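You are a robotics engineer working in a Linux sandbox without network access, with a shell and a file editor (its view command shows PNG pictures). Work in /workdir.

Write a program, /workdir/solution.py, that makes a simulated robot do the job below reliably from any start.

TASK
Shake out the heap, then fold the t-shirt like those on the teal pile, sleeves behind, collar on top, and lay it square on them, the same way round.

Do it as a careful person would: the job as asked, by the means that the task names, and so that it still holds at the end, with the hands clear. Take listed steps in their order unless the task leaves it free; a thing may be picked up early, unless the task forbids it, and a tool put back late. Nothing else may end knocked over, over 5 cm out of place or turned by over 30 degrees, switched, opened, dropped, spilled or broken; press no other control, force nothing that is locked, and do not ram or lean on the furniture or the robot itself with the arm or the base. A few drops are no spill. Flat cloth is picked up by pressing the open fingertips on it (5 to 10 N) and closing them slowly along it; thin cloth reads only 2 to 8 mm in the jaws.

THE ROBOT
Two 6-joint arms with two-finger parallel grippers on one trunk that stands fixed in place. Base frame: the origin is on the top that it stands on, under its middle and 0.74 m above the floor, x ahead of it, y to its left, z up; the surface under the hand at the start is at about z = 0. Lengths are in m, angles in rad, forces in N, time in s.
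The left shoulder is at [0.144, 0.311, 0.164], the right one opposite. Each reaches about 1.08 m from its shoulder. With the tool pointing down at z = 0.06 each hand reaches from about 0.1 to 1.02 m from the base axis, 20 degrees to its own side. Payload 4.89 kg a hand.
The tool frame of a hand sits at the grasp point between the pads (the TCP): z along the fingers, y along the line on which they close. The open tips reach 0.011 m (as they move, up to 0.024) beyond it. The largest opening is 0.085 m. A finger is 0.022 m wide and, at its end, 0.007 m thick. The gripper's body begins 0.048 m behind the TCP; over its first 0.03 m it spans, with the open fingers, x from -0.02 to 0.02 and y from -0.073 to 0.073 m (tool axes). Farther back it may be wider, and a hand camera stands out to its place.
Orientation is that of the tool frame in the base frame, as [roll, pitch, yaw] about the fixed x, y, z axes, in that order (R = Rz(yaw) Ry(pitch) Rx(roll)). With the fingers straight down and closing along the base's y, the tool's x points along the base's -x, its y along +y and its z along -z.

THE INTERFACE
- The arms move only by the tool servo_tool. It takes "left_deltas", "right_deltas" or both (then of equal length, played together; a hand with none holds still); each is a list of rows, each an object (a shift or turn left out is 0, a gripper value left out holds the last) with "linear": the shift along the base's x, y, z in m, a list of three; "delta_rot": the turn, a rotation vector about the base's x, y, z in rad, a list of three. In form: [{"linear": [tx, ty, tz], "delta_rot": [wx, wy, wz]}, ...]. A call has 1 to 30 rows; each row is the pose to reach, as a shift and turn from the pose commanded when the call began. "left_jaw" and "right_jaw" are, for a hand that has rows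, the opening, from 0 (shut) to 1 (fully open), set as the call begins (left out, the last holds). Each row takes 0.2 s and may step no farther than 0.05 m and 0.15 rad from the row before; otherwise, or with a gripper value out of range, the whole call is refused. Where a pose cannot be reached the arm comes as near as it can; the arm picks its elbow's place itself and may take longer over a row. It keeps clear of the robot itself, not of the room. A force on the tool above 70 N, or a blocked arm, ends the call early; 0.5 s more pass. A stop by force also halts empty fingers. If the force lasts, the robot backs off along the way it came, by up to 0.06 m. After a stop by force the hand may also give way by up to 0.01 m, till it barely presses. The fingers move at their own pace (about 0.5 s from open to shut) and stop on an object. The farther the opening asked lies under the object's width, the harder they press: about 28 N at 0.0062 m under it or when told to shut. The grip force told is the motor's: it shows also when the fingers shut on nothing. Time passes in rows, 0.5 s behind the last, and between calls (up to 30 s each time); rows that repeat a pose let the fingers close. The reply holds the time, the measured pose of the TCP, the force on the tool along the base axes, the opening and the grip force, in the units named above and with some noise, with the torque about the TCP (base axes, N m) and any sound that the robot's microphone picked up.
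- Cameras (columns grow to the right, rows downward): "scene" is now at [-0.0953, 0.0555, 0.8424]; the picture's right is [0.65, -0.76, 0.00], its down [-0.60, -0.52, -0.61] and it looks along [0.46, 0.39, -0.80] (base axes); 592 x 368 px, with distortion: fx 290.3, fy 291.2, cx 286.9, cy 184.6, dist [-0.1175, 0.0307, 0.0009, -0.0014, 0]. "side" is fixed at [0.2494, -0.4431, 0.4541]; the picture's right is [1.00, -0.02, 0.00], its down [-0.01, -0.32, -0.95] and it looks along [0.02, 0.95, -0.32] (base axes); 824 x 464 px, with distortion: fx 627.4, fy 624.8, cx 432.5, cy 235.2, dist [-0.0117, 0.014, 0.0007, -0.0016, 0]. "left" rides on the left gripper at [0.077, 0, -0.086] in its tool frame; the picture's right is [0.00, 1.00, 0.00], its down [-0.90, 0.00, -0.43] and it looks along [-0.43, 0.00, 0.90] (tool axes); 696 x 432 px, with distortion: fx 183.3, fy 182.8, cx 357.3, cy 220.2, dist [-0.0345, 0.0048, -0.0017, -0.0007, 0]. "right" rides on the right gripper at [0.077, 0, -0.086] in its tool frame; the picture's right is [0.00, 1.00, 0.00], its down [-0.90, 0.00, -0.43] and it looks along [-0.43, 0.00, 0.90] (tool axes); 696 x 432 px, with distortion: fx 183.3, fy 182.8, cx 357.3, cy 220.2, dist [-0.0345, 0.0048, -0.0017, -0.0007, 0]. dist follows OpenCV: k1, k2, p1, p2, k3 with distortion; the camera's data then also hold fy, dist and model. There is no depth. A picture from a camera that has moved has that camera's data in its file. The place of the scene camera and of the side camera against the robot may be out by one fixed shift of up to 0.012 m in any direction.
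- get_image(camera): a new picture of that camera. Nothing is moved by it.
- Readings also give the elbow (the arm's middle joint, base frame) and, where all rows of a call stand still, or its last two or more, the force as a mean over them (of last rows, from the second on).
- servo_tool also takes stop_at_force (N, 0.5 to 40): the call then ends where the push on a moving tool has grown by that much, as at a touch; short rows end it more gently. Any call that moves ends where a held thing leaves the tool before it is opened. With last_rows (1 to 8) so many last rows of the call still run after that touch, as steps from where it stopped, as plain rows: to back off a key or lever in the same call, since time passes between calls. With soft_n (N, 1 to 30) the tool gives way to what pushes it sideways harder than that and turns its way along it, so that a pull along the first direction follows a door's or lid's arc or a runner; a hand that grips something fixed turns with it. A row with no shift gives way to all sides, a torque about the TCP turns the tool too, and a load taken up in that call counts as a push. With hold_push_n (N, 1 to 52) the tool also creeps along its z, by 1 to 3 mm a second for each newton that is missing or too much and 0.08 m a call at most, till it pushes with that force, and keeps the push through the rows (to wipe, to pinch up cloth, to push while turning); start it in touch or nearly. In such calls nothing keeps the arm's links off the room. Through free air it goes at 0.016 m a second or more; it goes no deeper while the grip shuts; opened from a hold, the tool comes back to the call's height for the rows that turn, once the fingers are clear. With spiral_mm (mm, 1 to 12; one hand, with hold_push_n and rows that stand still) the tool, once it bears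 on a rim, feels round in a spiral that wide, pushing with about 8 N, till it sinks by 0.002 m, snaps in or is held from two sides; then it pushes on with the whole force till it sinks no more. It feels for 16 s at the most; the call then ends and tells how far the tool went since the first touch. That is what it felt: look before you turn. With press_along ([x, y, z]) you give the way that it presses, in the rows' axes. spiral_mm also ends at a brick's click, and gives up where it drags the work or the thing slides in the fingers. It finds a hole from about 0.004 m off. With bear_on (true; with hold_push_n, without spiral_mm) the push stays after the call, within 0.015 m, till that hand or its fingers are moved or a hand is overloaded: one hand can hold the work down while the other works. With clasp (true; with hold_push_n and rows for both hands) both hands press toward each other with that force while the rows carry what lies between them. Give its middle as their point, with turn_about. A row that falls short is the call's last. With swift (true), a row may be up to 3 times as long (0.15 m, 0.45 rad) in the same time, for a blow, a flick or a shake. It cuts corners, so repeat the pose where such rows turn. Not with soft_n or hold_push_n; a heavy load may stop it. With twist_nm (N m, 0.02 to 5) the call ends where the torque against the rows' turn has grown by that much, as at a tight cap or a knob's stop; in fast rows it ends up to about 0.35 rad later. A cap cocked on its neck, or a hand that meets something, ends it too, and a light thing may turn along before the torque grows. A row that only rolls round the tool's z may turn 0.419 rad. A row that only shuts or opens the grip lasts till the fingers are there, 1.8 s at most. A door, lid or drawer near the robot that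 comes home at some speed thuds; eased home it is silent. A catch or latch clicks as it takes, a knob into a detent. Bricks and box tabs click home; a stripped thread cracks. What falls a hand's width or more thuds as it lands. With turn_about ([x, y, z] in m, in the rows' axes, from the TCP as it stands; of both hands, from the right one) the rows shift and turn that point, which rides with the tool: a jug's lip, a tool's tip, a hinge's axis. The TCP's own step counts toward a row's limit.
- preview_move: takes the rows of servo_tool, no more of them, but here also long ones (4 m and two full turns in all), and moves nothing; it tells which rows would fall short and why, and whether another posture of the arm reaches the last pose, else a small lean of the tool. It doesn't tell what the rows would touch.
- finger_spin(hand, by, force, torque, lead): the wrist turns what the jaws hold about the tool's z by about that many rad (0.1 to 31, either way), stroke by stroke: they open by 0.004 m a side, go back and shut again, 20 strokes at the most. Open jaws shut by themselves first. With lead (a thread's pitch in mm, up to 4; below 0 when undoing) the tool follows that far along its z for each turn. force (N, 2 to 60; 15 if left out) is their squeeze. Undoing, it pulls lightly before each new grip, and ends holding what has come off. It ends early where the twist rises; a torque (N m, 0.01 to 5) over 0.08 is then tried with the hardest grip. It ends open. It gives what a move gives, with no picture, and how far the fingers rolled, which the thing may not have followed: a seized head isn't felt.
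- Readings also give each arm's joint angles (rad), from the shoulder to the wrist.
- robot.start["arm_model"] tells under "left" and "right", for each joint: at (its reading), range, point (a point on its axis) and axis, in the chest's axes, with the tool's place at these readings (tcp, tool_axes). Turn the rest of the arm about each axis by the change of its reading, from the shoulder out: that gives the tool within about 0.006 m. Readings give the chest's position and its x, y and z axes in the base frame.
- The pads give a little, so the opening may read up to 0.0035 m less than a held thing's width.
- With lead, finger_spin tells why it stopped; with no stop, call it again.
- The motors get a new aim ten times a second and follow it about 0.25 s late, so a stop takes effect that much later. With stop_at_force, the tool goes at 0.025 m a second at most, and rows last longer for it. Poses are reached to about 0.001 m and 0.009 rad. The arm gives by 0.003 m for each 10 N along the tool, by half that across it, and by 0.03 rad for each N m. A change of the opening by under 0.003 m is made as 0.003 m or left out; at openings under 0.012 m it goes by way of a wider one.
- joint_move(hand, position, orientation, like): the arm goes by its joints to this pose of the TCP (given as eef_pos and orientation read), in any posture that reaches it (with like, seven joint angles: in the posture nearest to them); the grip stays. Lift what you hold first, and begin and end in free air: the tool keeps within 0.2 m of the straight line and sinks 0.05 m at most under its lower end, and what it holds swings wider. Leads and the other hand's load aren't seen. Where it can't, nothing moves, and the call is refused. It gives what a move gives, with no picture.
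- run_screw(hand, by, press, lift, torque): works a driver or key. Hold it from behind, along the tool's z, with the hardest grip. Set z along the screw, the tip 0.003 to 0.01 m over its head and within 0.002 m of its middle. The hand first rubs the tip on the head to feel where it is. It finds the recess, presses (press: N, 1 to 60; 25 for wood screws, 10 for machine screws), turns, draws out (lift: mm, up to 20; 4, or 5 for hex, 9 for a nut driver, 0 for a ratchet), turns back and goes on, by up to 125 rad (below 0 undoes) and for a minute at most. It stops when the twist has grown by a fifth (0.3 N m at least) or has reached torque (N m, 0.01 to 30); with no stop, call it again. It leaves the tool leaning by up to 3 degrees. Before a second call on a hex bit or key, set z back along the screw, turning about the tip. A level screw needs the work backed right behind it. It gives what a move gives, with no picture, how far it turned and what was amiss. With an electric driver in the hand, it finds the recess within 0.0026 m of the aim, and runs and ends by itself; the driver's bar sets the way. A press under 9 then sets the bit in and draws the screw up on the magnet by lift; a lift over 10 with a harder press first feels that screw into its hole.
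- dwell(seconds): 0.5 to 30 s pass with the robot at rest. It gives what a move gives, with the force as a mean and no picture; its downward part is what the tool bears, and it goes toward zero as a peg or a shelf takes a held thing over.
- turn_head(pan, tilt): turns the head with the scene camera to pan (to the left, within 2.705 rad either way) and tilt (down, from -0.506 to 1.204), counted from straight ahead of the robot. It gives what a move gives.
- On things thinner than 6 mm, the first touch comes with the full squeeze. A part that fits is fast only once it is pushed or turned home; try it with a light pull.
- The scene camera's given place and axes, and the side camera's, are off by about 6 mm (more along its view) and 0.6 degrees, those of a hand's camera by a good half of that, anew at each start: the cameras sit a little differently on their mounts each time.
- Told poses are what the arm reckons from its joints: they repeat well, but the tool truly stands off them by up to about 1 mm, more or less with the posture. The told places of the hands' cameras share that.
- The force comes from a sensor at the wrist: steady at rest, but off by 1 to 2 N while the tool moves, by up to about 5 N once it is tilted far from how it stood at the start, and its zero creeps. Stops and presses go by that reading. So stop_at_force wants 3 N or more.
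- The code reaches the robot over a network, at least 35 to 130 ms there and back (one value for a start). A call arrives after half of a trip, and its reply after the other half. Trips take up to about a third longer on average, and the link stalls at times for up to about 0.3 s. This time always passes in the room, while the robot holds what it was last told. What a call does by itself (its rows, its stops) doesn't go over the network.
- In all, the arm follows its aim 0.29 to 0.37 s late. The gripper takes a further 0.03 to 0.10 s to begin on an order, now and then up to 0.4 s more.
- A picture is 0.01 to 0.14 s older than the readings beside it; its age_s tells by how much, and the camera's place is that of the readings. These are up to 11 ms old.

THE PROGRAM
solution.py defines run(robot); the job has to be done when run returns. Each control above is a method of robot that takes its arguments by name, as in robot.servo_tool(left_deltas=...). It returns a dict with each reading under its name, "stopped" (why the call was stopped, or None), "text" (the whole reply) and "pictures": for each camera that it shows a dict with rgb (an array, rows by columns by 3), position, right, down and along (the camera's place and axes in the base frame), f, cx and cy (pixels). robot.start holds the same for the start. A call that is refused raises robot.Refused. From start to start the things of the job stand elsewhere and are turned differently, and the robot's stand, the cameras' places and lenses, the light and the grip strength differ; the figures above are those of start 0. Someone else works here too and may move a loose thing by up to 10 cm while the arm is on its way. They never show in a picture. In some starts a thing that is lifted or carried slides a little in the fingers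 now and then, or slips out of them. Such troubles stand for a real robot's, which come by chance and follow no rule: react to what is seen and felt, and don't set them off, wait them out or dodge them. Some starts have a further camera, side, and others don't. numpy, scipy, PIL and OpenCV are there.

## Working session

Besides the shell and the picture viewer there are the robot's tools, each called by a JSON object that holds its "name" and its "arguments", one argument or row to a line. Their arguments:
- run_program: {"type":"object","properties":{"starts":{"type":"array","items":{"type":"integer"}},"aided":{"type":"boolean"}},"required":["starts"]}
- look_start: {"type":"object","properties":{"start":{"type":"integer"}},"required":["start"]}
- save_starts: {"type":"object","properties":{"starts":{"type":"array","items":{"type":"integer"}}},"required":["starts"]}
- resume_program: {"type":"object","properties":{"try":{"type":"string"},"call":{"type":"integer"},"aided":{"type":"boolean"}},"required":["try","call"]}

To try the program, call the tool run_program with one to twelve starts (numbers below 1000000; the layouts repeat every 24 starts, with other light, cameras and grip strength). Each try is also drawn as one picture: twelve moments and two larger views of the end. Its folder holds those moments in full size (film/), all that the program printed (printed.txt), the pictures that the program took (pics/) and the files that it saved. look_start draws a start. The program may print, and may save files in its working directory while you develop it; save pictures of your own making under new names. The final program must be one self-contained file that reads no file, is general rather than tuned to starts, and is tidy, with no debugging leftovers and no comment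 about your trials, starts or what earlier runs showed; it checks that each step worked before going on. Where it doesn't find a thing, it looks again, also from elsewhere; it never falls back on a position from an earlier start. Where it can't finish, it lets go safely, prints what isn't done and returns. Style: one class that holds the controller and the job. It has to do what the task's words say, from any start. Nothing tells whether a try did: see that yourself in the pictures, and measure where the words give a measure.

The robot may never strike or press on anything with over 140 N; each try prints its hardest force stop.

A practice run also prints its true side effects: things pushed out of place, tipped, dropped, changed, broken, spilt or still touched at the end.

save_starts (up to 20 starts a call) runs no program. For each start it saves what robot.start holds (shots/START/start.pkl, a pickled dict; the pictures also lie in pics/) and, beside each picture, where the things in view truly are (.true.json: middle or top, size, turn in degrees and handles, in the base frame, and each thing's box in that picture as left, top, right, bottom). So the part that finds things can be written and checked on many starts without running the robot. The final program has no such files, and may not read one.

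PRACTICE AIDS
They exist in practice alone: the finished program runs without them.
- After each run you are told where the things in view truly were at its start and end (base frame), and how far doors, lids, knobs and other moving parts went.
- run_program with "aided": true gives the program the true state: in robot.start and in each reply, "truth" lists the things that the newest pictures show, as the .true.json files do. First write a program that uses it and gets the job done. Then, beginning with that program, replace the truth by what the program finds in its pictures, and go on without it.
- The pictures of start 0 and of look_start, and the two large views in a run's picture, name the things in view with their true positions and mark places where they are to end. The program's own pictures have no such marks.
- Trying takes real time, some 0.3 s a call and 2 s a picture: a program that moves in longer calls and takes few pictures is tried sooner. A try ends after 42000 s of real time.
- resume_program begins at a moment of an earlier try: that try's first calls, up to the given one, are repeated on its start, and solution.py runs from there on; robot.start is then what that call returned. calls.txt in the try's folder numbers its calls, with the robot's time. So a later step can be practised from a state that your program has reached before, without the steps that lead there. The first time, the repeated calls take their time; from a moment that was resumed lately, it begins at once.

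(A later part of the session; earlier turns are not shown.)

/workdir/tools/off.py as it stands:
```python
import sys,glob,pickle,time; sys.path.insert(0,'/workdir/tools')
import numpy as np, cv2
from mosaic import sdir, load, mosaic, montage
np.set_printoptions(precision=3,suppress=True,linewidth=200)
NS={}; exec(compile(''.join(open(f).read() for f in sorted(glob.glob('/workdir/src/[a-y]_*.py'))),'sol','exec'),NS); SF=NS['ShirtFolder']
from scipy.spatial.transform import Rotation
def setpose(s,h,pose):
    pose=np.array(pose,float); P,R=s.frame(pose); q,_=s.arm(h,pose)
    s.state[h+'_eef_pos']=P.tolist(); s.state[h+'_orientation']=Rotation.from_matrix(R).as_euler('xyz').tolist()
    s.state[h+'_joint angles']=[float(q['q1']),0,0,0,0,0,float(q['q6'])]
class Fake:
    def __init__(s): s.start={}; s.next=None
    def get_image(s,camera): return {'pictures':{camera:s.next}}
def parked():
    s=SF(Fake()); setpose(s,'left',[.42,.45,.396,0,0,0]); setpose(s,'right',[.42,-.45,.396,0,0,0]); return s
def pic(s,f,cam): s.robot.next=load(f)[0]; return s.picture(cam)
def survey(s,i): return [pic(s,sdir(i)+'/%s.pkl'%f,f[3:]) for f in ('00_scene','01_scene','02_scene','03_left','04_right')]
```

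View /workdir/view/a.png

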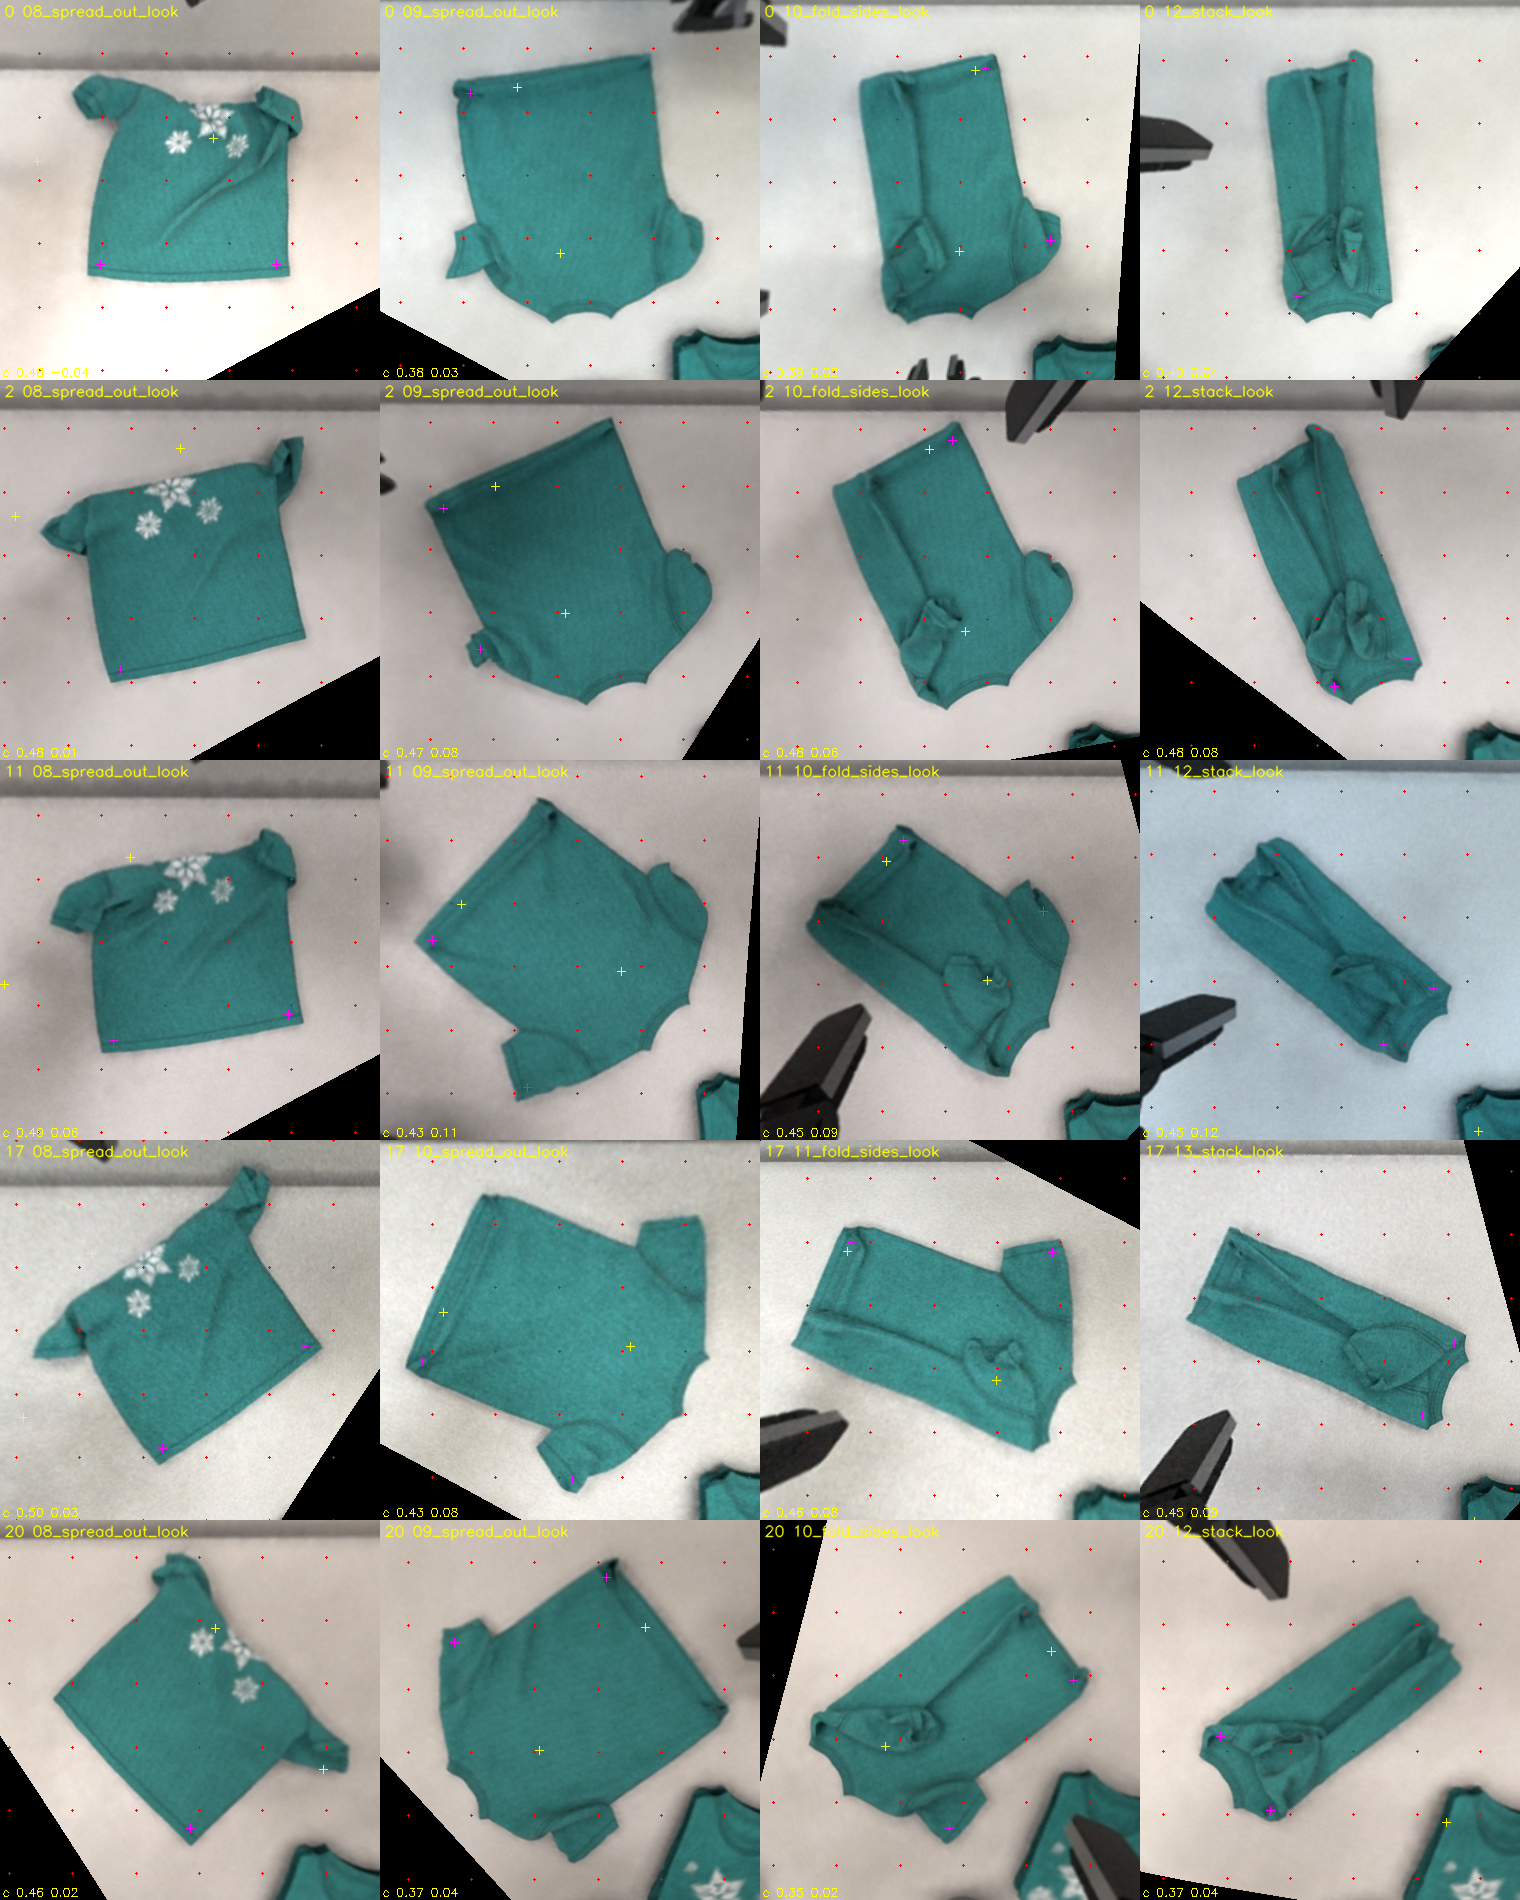

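View /workdir/view/b.png

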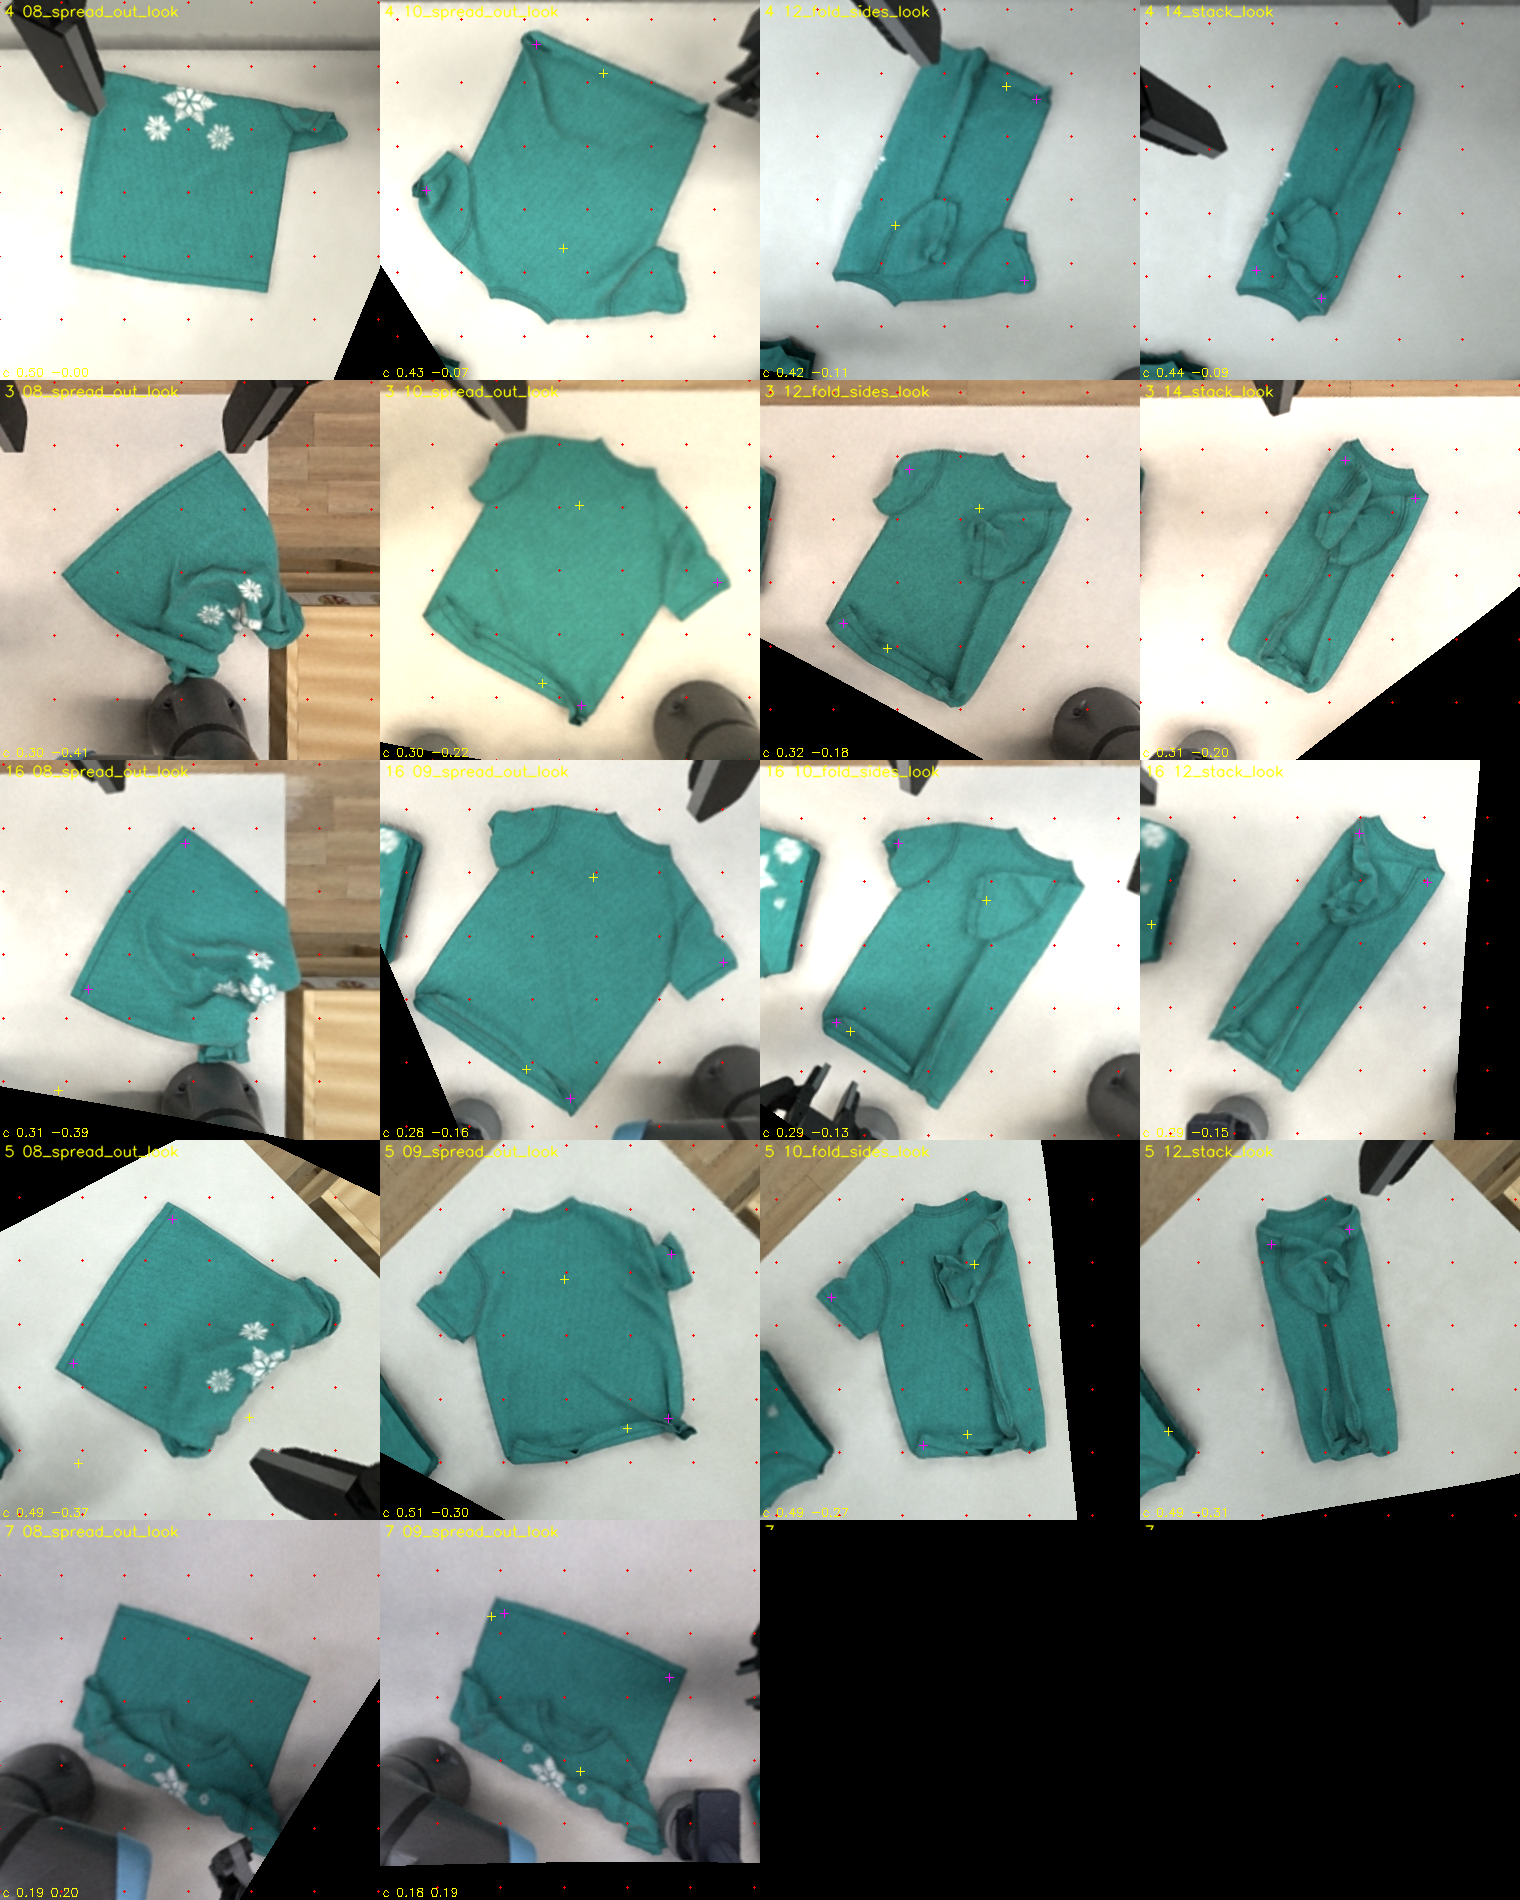

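```bash
cd /workdir; tools/py tools/v.py 022 0,2,11,17,20 400 5 r:stack_hangsi r:stack_hangsc r:stack_midsi r:stack_midsc r:stack_downsi;  O=b tools/py tools/v.py 022 4,3,16,5 400 5 r:stack_hangsi r:stack_hangsc r:stack_midsi r:stack_midsc r:stack_downsi
```

```text
(no output)
```

View /workdir/view/a.png

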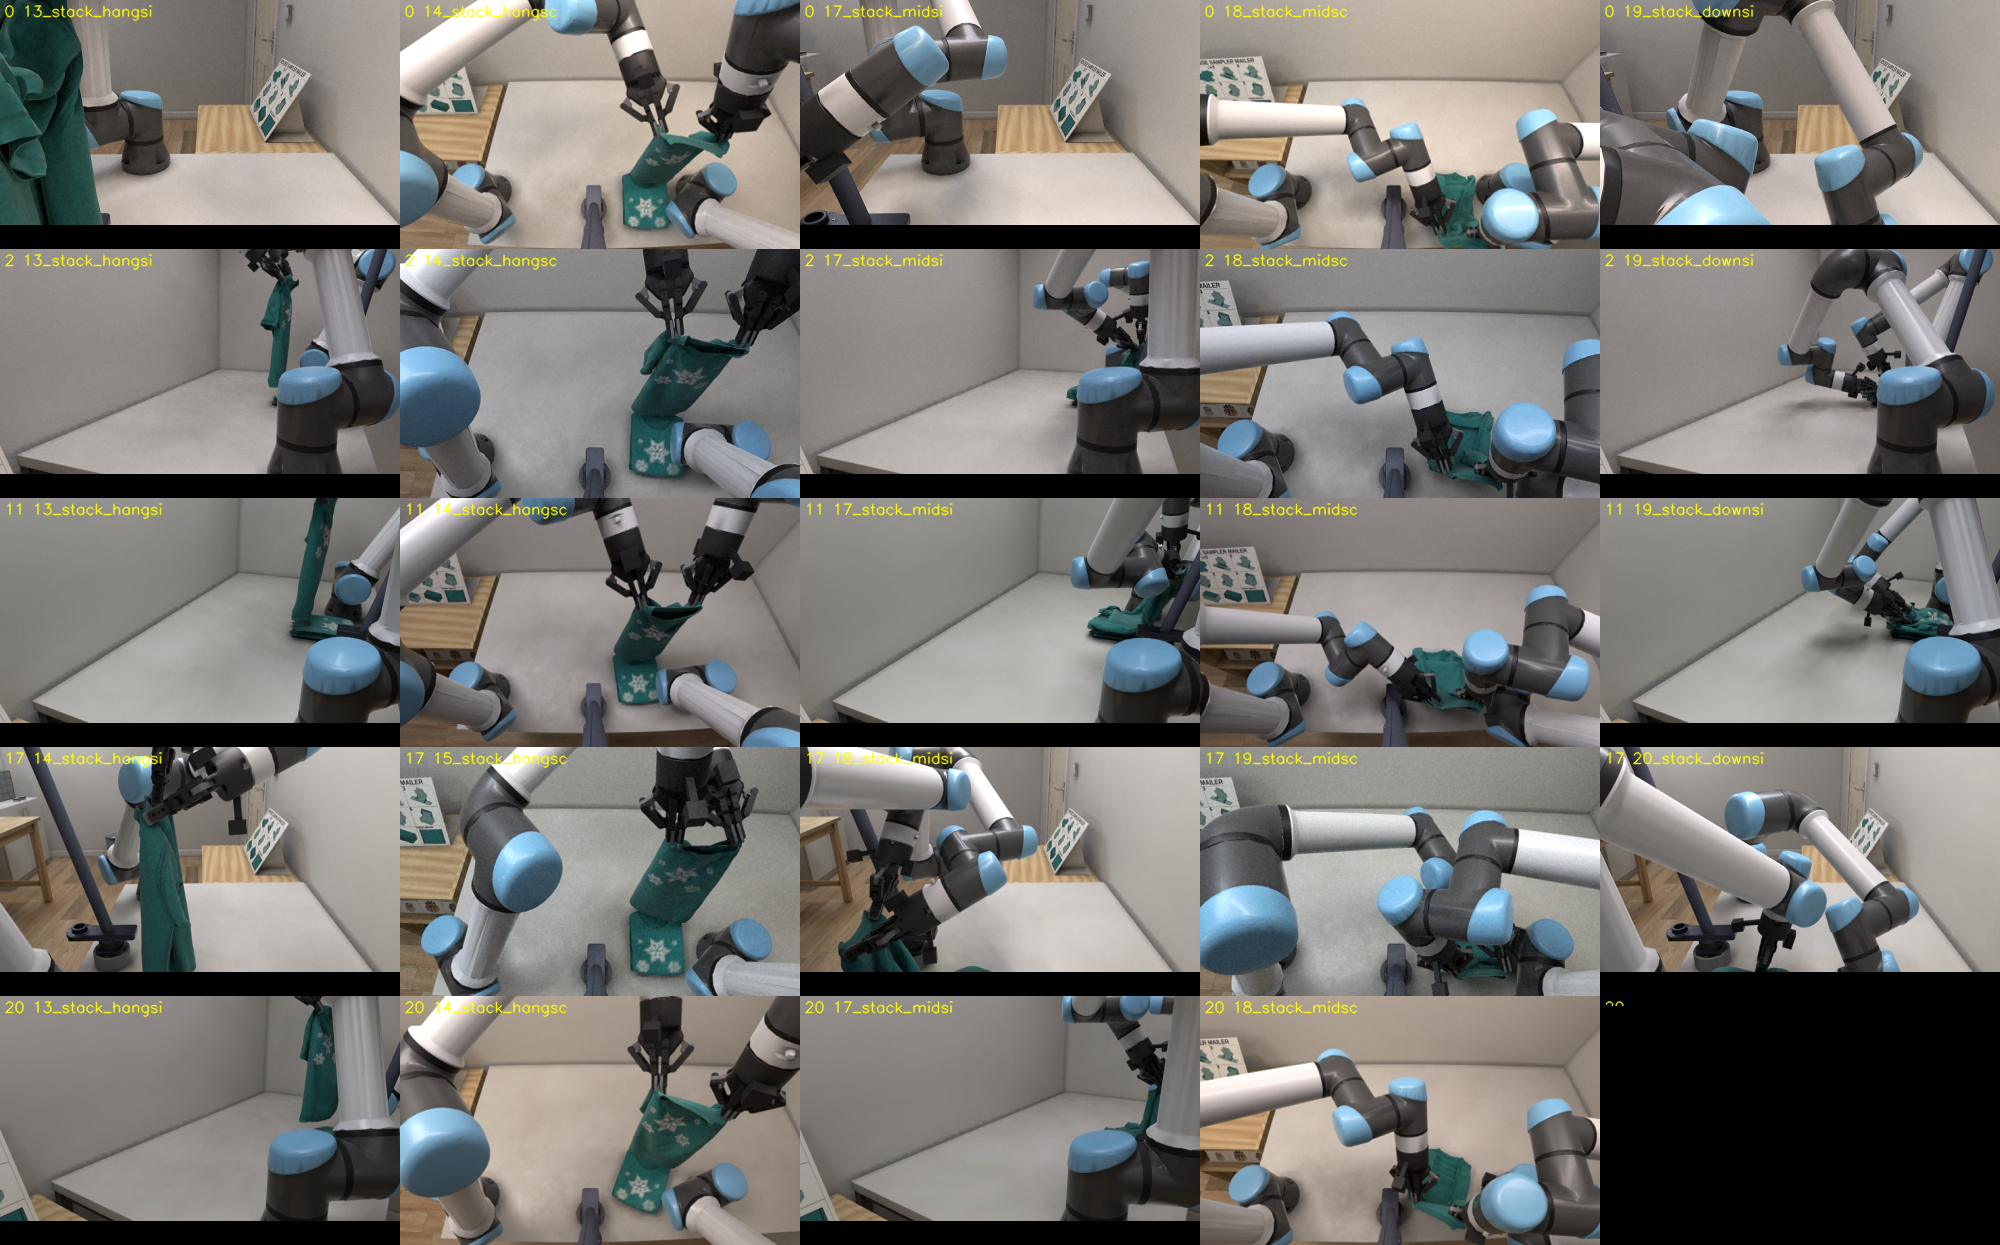

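View /workdir/view/b.png

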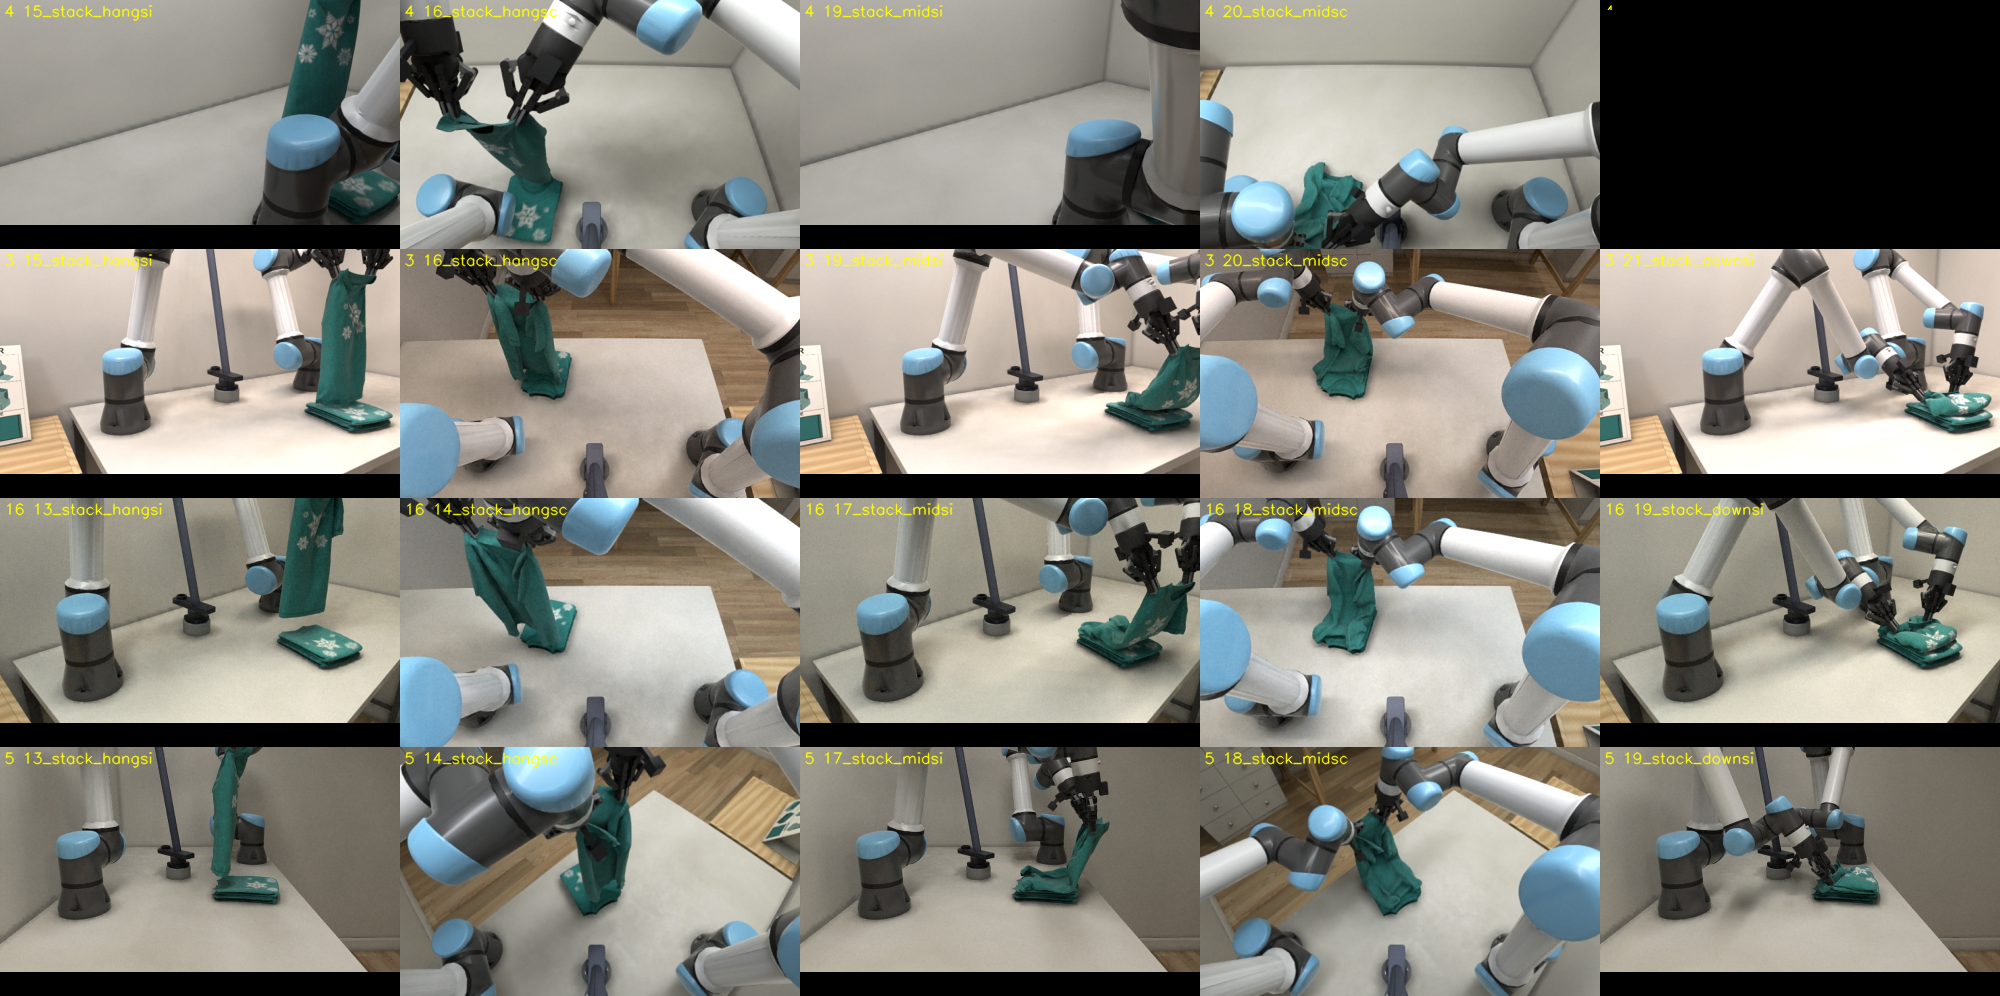

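```bash
cd /workdir; for d in runs/021_start*; do echo $d $(ls $d | grep pkl | tail -12 | tr '\n' ' '); done; cat old/src021/e_job.py | sed -n '/def fold_sides/,$p' | head -120
```

```text
runs/021_start0 00_survey_scene.pkl 01_survey_scene.pkl 02_survey_scene.pkl 03_survey_look.pkl 04_survey_look.pkl 05_survey_look.pkl 06_survey_look.pkl 07_shake_out_look.pkl
runs/021_start1 00_survey_scene.pkl 01_survey_scene.pkl 02_survey_scene.pkl 03_survey_look.pkl 04_survey_look.pkl 05_survey_look.pkl 06_survey_look.pkl 07_shake_out_look.pkl 08_shake_out_hangsi.pkl 09_shake_out_hangsc.pkl
runs/021_start10 00_survey_scene.pkl 01_survey_scene.pkl 02_survey_scene.pkl 03_survey_look.pkl 04_survey_look.pkl 05_survey_look.pkl 06_survey_look.pkl 07_shake_out_look.pkl 08_shake_out_hangsi.pkl 09_shake_out_hangsc.pkl
runs/021_start11 00_survey_scene.pkl 01_survey_scene.pkl 02_survey_scene.pkl 03_survey_look.pkl 04_survey_look.pkl 05_survey_look.pkl 06_survey_look.pkl 07_shake_out_look.pkl 08_shake_out_hangsi.pkl 09_shake_out_hangsc.pkl 10_shake_out_downsi.pkl 11_lay_out_look.pkl
runs/021_start12 00_survey_scene.pkl 01_survey_scene.pkl 02_survey_scene.pkl 03_survey_look.pkl 04_survey_look.pkl 05_survey_look.pkl 06_survey_look.pkl 07_shake_out_look.pkl
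runs/021_start13 00_survey_scene.pkl 01_survey_scene.pkl 02_survey_scene.pkl 03_survey_look.pkl 04_survey_look.pkl 05_survey_look.pkl 06_survey_look.pkl 07_shake_out_look.pkl
runs/021_start17 10_shake_out_downsi.pkl 11_lay_out_look.pkl 12_lay_out_hangsi.pkl 13_lay_out_hangsc.pkl 14_lay_out_downsi.pkl 15_lay_out_downle.pkl 16_lay_out_downri.pkl 17_fold_sides_look.pkl 18_fold_sides_downsi.pkl 19_fold_sides_downle.pkl 20_fold_sides_downri.pkl 21_fold_sides_look.pkl
runs/021_start2 14_lay_out_downsi.pkl 15_lay_out_downle.pkl 16_lay_out_downri.pkl 17_fold_sides_look.pkl 18_fold_sides_downsi.pkl 19_fold_sides_downle.pkl 20_fold_sides_downri.pkl 21_fold_sides_look.pkl 22_fold_sides_downsi.pkl 23_fold_sides_downle.pkl 24_fold_sides_downri.pkl 25_fold_in_half_look.pkl
runs/021_start20 25_fold_in_half_look.pkl 26_fold_in_half_downsi.pkl 27_fold_in_half_downle.pkl 28_fold_in_half_downri.pkl 29_stack_look.pkl 30_stack_look.pkl 31_stack_hangsi.pkl 32_stack_hangsc.pkl 33_stack_downsi.pkl 34_stack_downle.pkl 35_stack_downri.pkl 36_check_look.pkl
runs/021_start22 00_survey_scene.pkl 01_survey_scene.pkl 02_survey_scene.pkl 03_survey_look.pkl 04_survey_look.pkl 05_survey_look.pkl 06_survey_look.pkl 07_shake_out_look.pkl
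runs/021_start3 06_survey_look.pkl 07_shake_out_look.pkl 08_shake_out_hangsi.pkl 09_shake_out_hangsc.pkl 10_shake_out_downsi.pkl 11_lay_out_look.pkl 12_lay_out_hangsi.pkl 13_lay_out_hangsc.pkl 14_lay_out_downsi.pkl 15_lay_out_downle.pkl 16_lay_out_downri.pkl 17_fold_sides_look.pkl
runs/021_start5 00_survey_scene.pkl 01_survey_scene.pkl 02_survey_scene.pkl 03_survey_look.pkl 04_survey_look.pkl 05_survey_look.pkl 06_survey_look.pkl 07_shake_out_look.pkl 08_shake_out_hangsi.pkl 09_shake_out_hangsc.pkl 10_shake_out_downsi.pkl 11_lay_out_look.pkl
    def fold_sides(self, place):
        """Folds both sides with their sleeves over the back; gives the strip's middle and heading."""
        shape = self.see_shirt(*place, (0.5, 0.56), 0.5)
        middle, heading, length, width = self.centre_line(shape, place[1])
        for sign in (1, -1):
            if sign < 0:
                shape = self.see_shirt(middle - 0.08 * self.unit(heading + np.pi / 2), heading, (0.48, 0.4), 0.46)
            sleeve = self.outermost(shape, heading + sign * (np.pi / 2 + 0.25))
            corner = self.outermost(shape, heading + sign * np.pi / 4)
            paths = self.take(self.plan_side(sleeve, corner, middle, heading, sign), middle)
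            self.carry(paths, 2, -2)
            self.release(paths)
        return middle, heading

    def fold_in_half(self, middle, heading):
        """Folds the collar end over onto the hem; gives the packet's middle and heading."""
        shape = self.see_shirt(middle, heading, (0.5, 0.26), 0.46, 0.008)
        strip = self.box_round(shape["points"], heading)
        heading = strip["heading"]
        shoulders = np.array([self.outermost(shape, heading + sign * 0.7 * np.pi) for sign in (1, -1)])
        hem = np.array([self.outermost(shape, heading + sign * np.pi / 4) for sign in (1, -1)])
        local = (shoulders - shoulders.mean(0)) @ self.axes(heading).T
        targets = hem.mean(0) - 0.007 * self.unit(heading) + local * [-1, 1] @ self.axes(heading)
        paths = self.take(self.plan_halve(shoulders, targets, heading), strip["centre"])
        self.carry(paths, 2, -2)
        self.release(paths)
        return targets.mean(0) - 0.075 * self.unit(heading), heading

    def stack(self, middle, heading):
        """Lays the packet on the pile, collar over collar."""
        self.find_pile(self.pile["centre"])
        shape = self.see_shirt(middle, heading, (0.3, 0.26), 0.38, 0.012)
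        packet = self.box_round(shape["points"], heading)
        heading = packet["heading"]
        local = (np.array([self.outermost(shape, heading + sign * 0.3 * np.pi, 0.02) for sign in (1, -1)])
                 - packet["centre"]) @ self.axes(heading).T
        local[:, 0] = local[:, 0].min()
        end = self.pile["centre"] + local.mean(0) @ self.axes(self.pile["heading"])
        plan = self.plan_stack(packet["centre"] + local @ self.axes(heading), heading, end, local[0, 0] + packet["size"][0] / 2)
        paths = self.take(plan, packet["centre"])
        hang = -2 - len(LAY_PACKET)
        self.carry(paths, 2, hang + 1)
        self.carry(paths, hang + 1, -2)
        self.release(paths, 0.5)

    def check(self):
        centre = self.pile["centre"]
        self.picture(self.look(centre, centre + self.ring((0.08, 0.16), 8), 0.36))

    def let_go(self):
        """Opens the hands and takes them up and away."""
        self.call("servo_tool", **{hand + "_deltas": [{}] * 3 for hand in HANDS}, **{hand + "_jaw": 0.6 for hand in HANDS})

    def do_job(self):
        try:
            heap = self.survey()
            place = self.folding_place()
            self.lay_out(self.shake_out(heap, place), place)
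            self.stack(*self.fold_in_half(*self.fold_sides(place)))
            self.check()
        except (RuntimeError, self.robot.Refused) as trouble:
            self.let_go()
            print("Not done:", trouble)


def run(robot):
    ShirtFolder(robot).do_job()
```

```bash
cd /workdir; R=0.25 tools/py tools/v.py 021 20 480 4 fold_in_half_look r:fold_in_half_downsi r:fold_in_half_downle r:fold_in_half_downri stack_look#1 r:stack_hangsi r:stack_hangsc r:stack_downsi r:stack_downle r:stack_downri check_look; grep -E "PLAN|PINCH" runs/021_start20/log.txt | tail -8 | cut -c1-200
```

```text
PLAN fold_in_half cost 11.0 apart 0.006
PLAN   right slack 0.031 [ 0.35   0.156  0.013  1.998 -0.207  0.455] [ 0.538 -0.146  0.03   1.998  0.273 -0.769] spin 0 leans 0.50 0.82
PLAN   left slack 0.013 [ 0.27   0.127  0.021  0.352 -0.656 -0.028] [ 0.472 -0.183  0.03  -2.639 -0.735 -0.341] spin -171 leans 0.66 0.81
PINCH fold_in_half [0.0044, 0.0044]
PLAN stack cost 4.2 apart 0.023
PLAN   right slack 0.007 [ 0.418 -0.189  0.015  1.119 -0.109 -0.225] [ 0.132 -0.293  0.067  1.924  0.069  0.492] spin 46 leans 0.25 0.50
PLAN   left slack 0.020 [ 0.574 -0.135  0.021 -3.594  0.137 -0.289] [ 0.201 -0.143  0.067 -2.789  0.485  0.366] spin 46 leans 0.32 0.61
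PINCH stack [0.0051, 0.0036]
```

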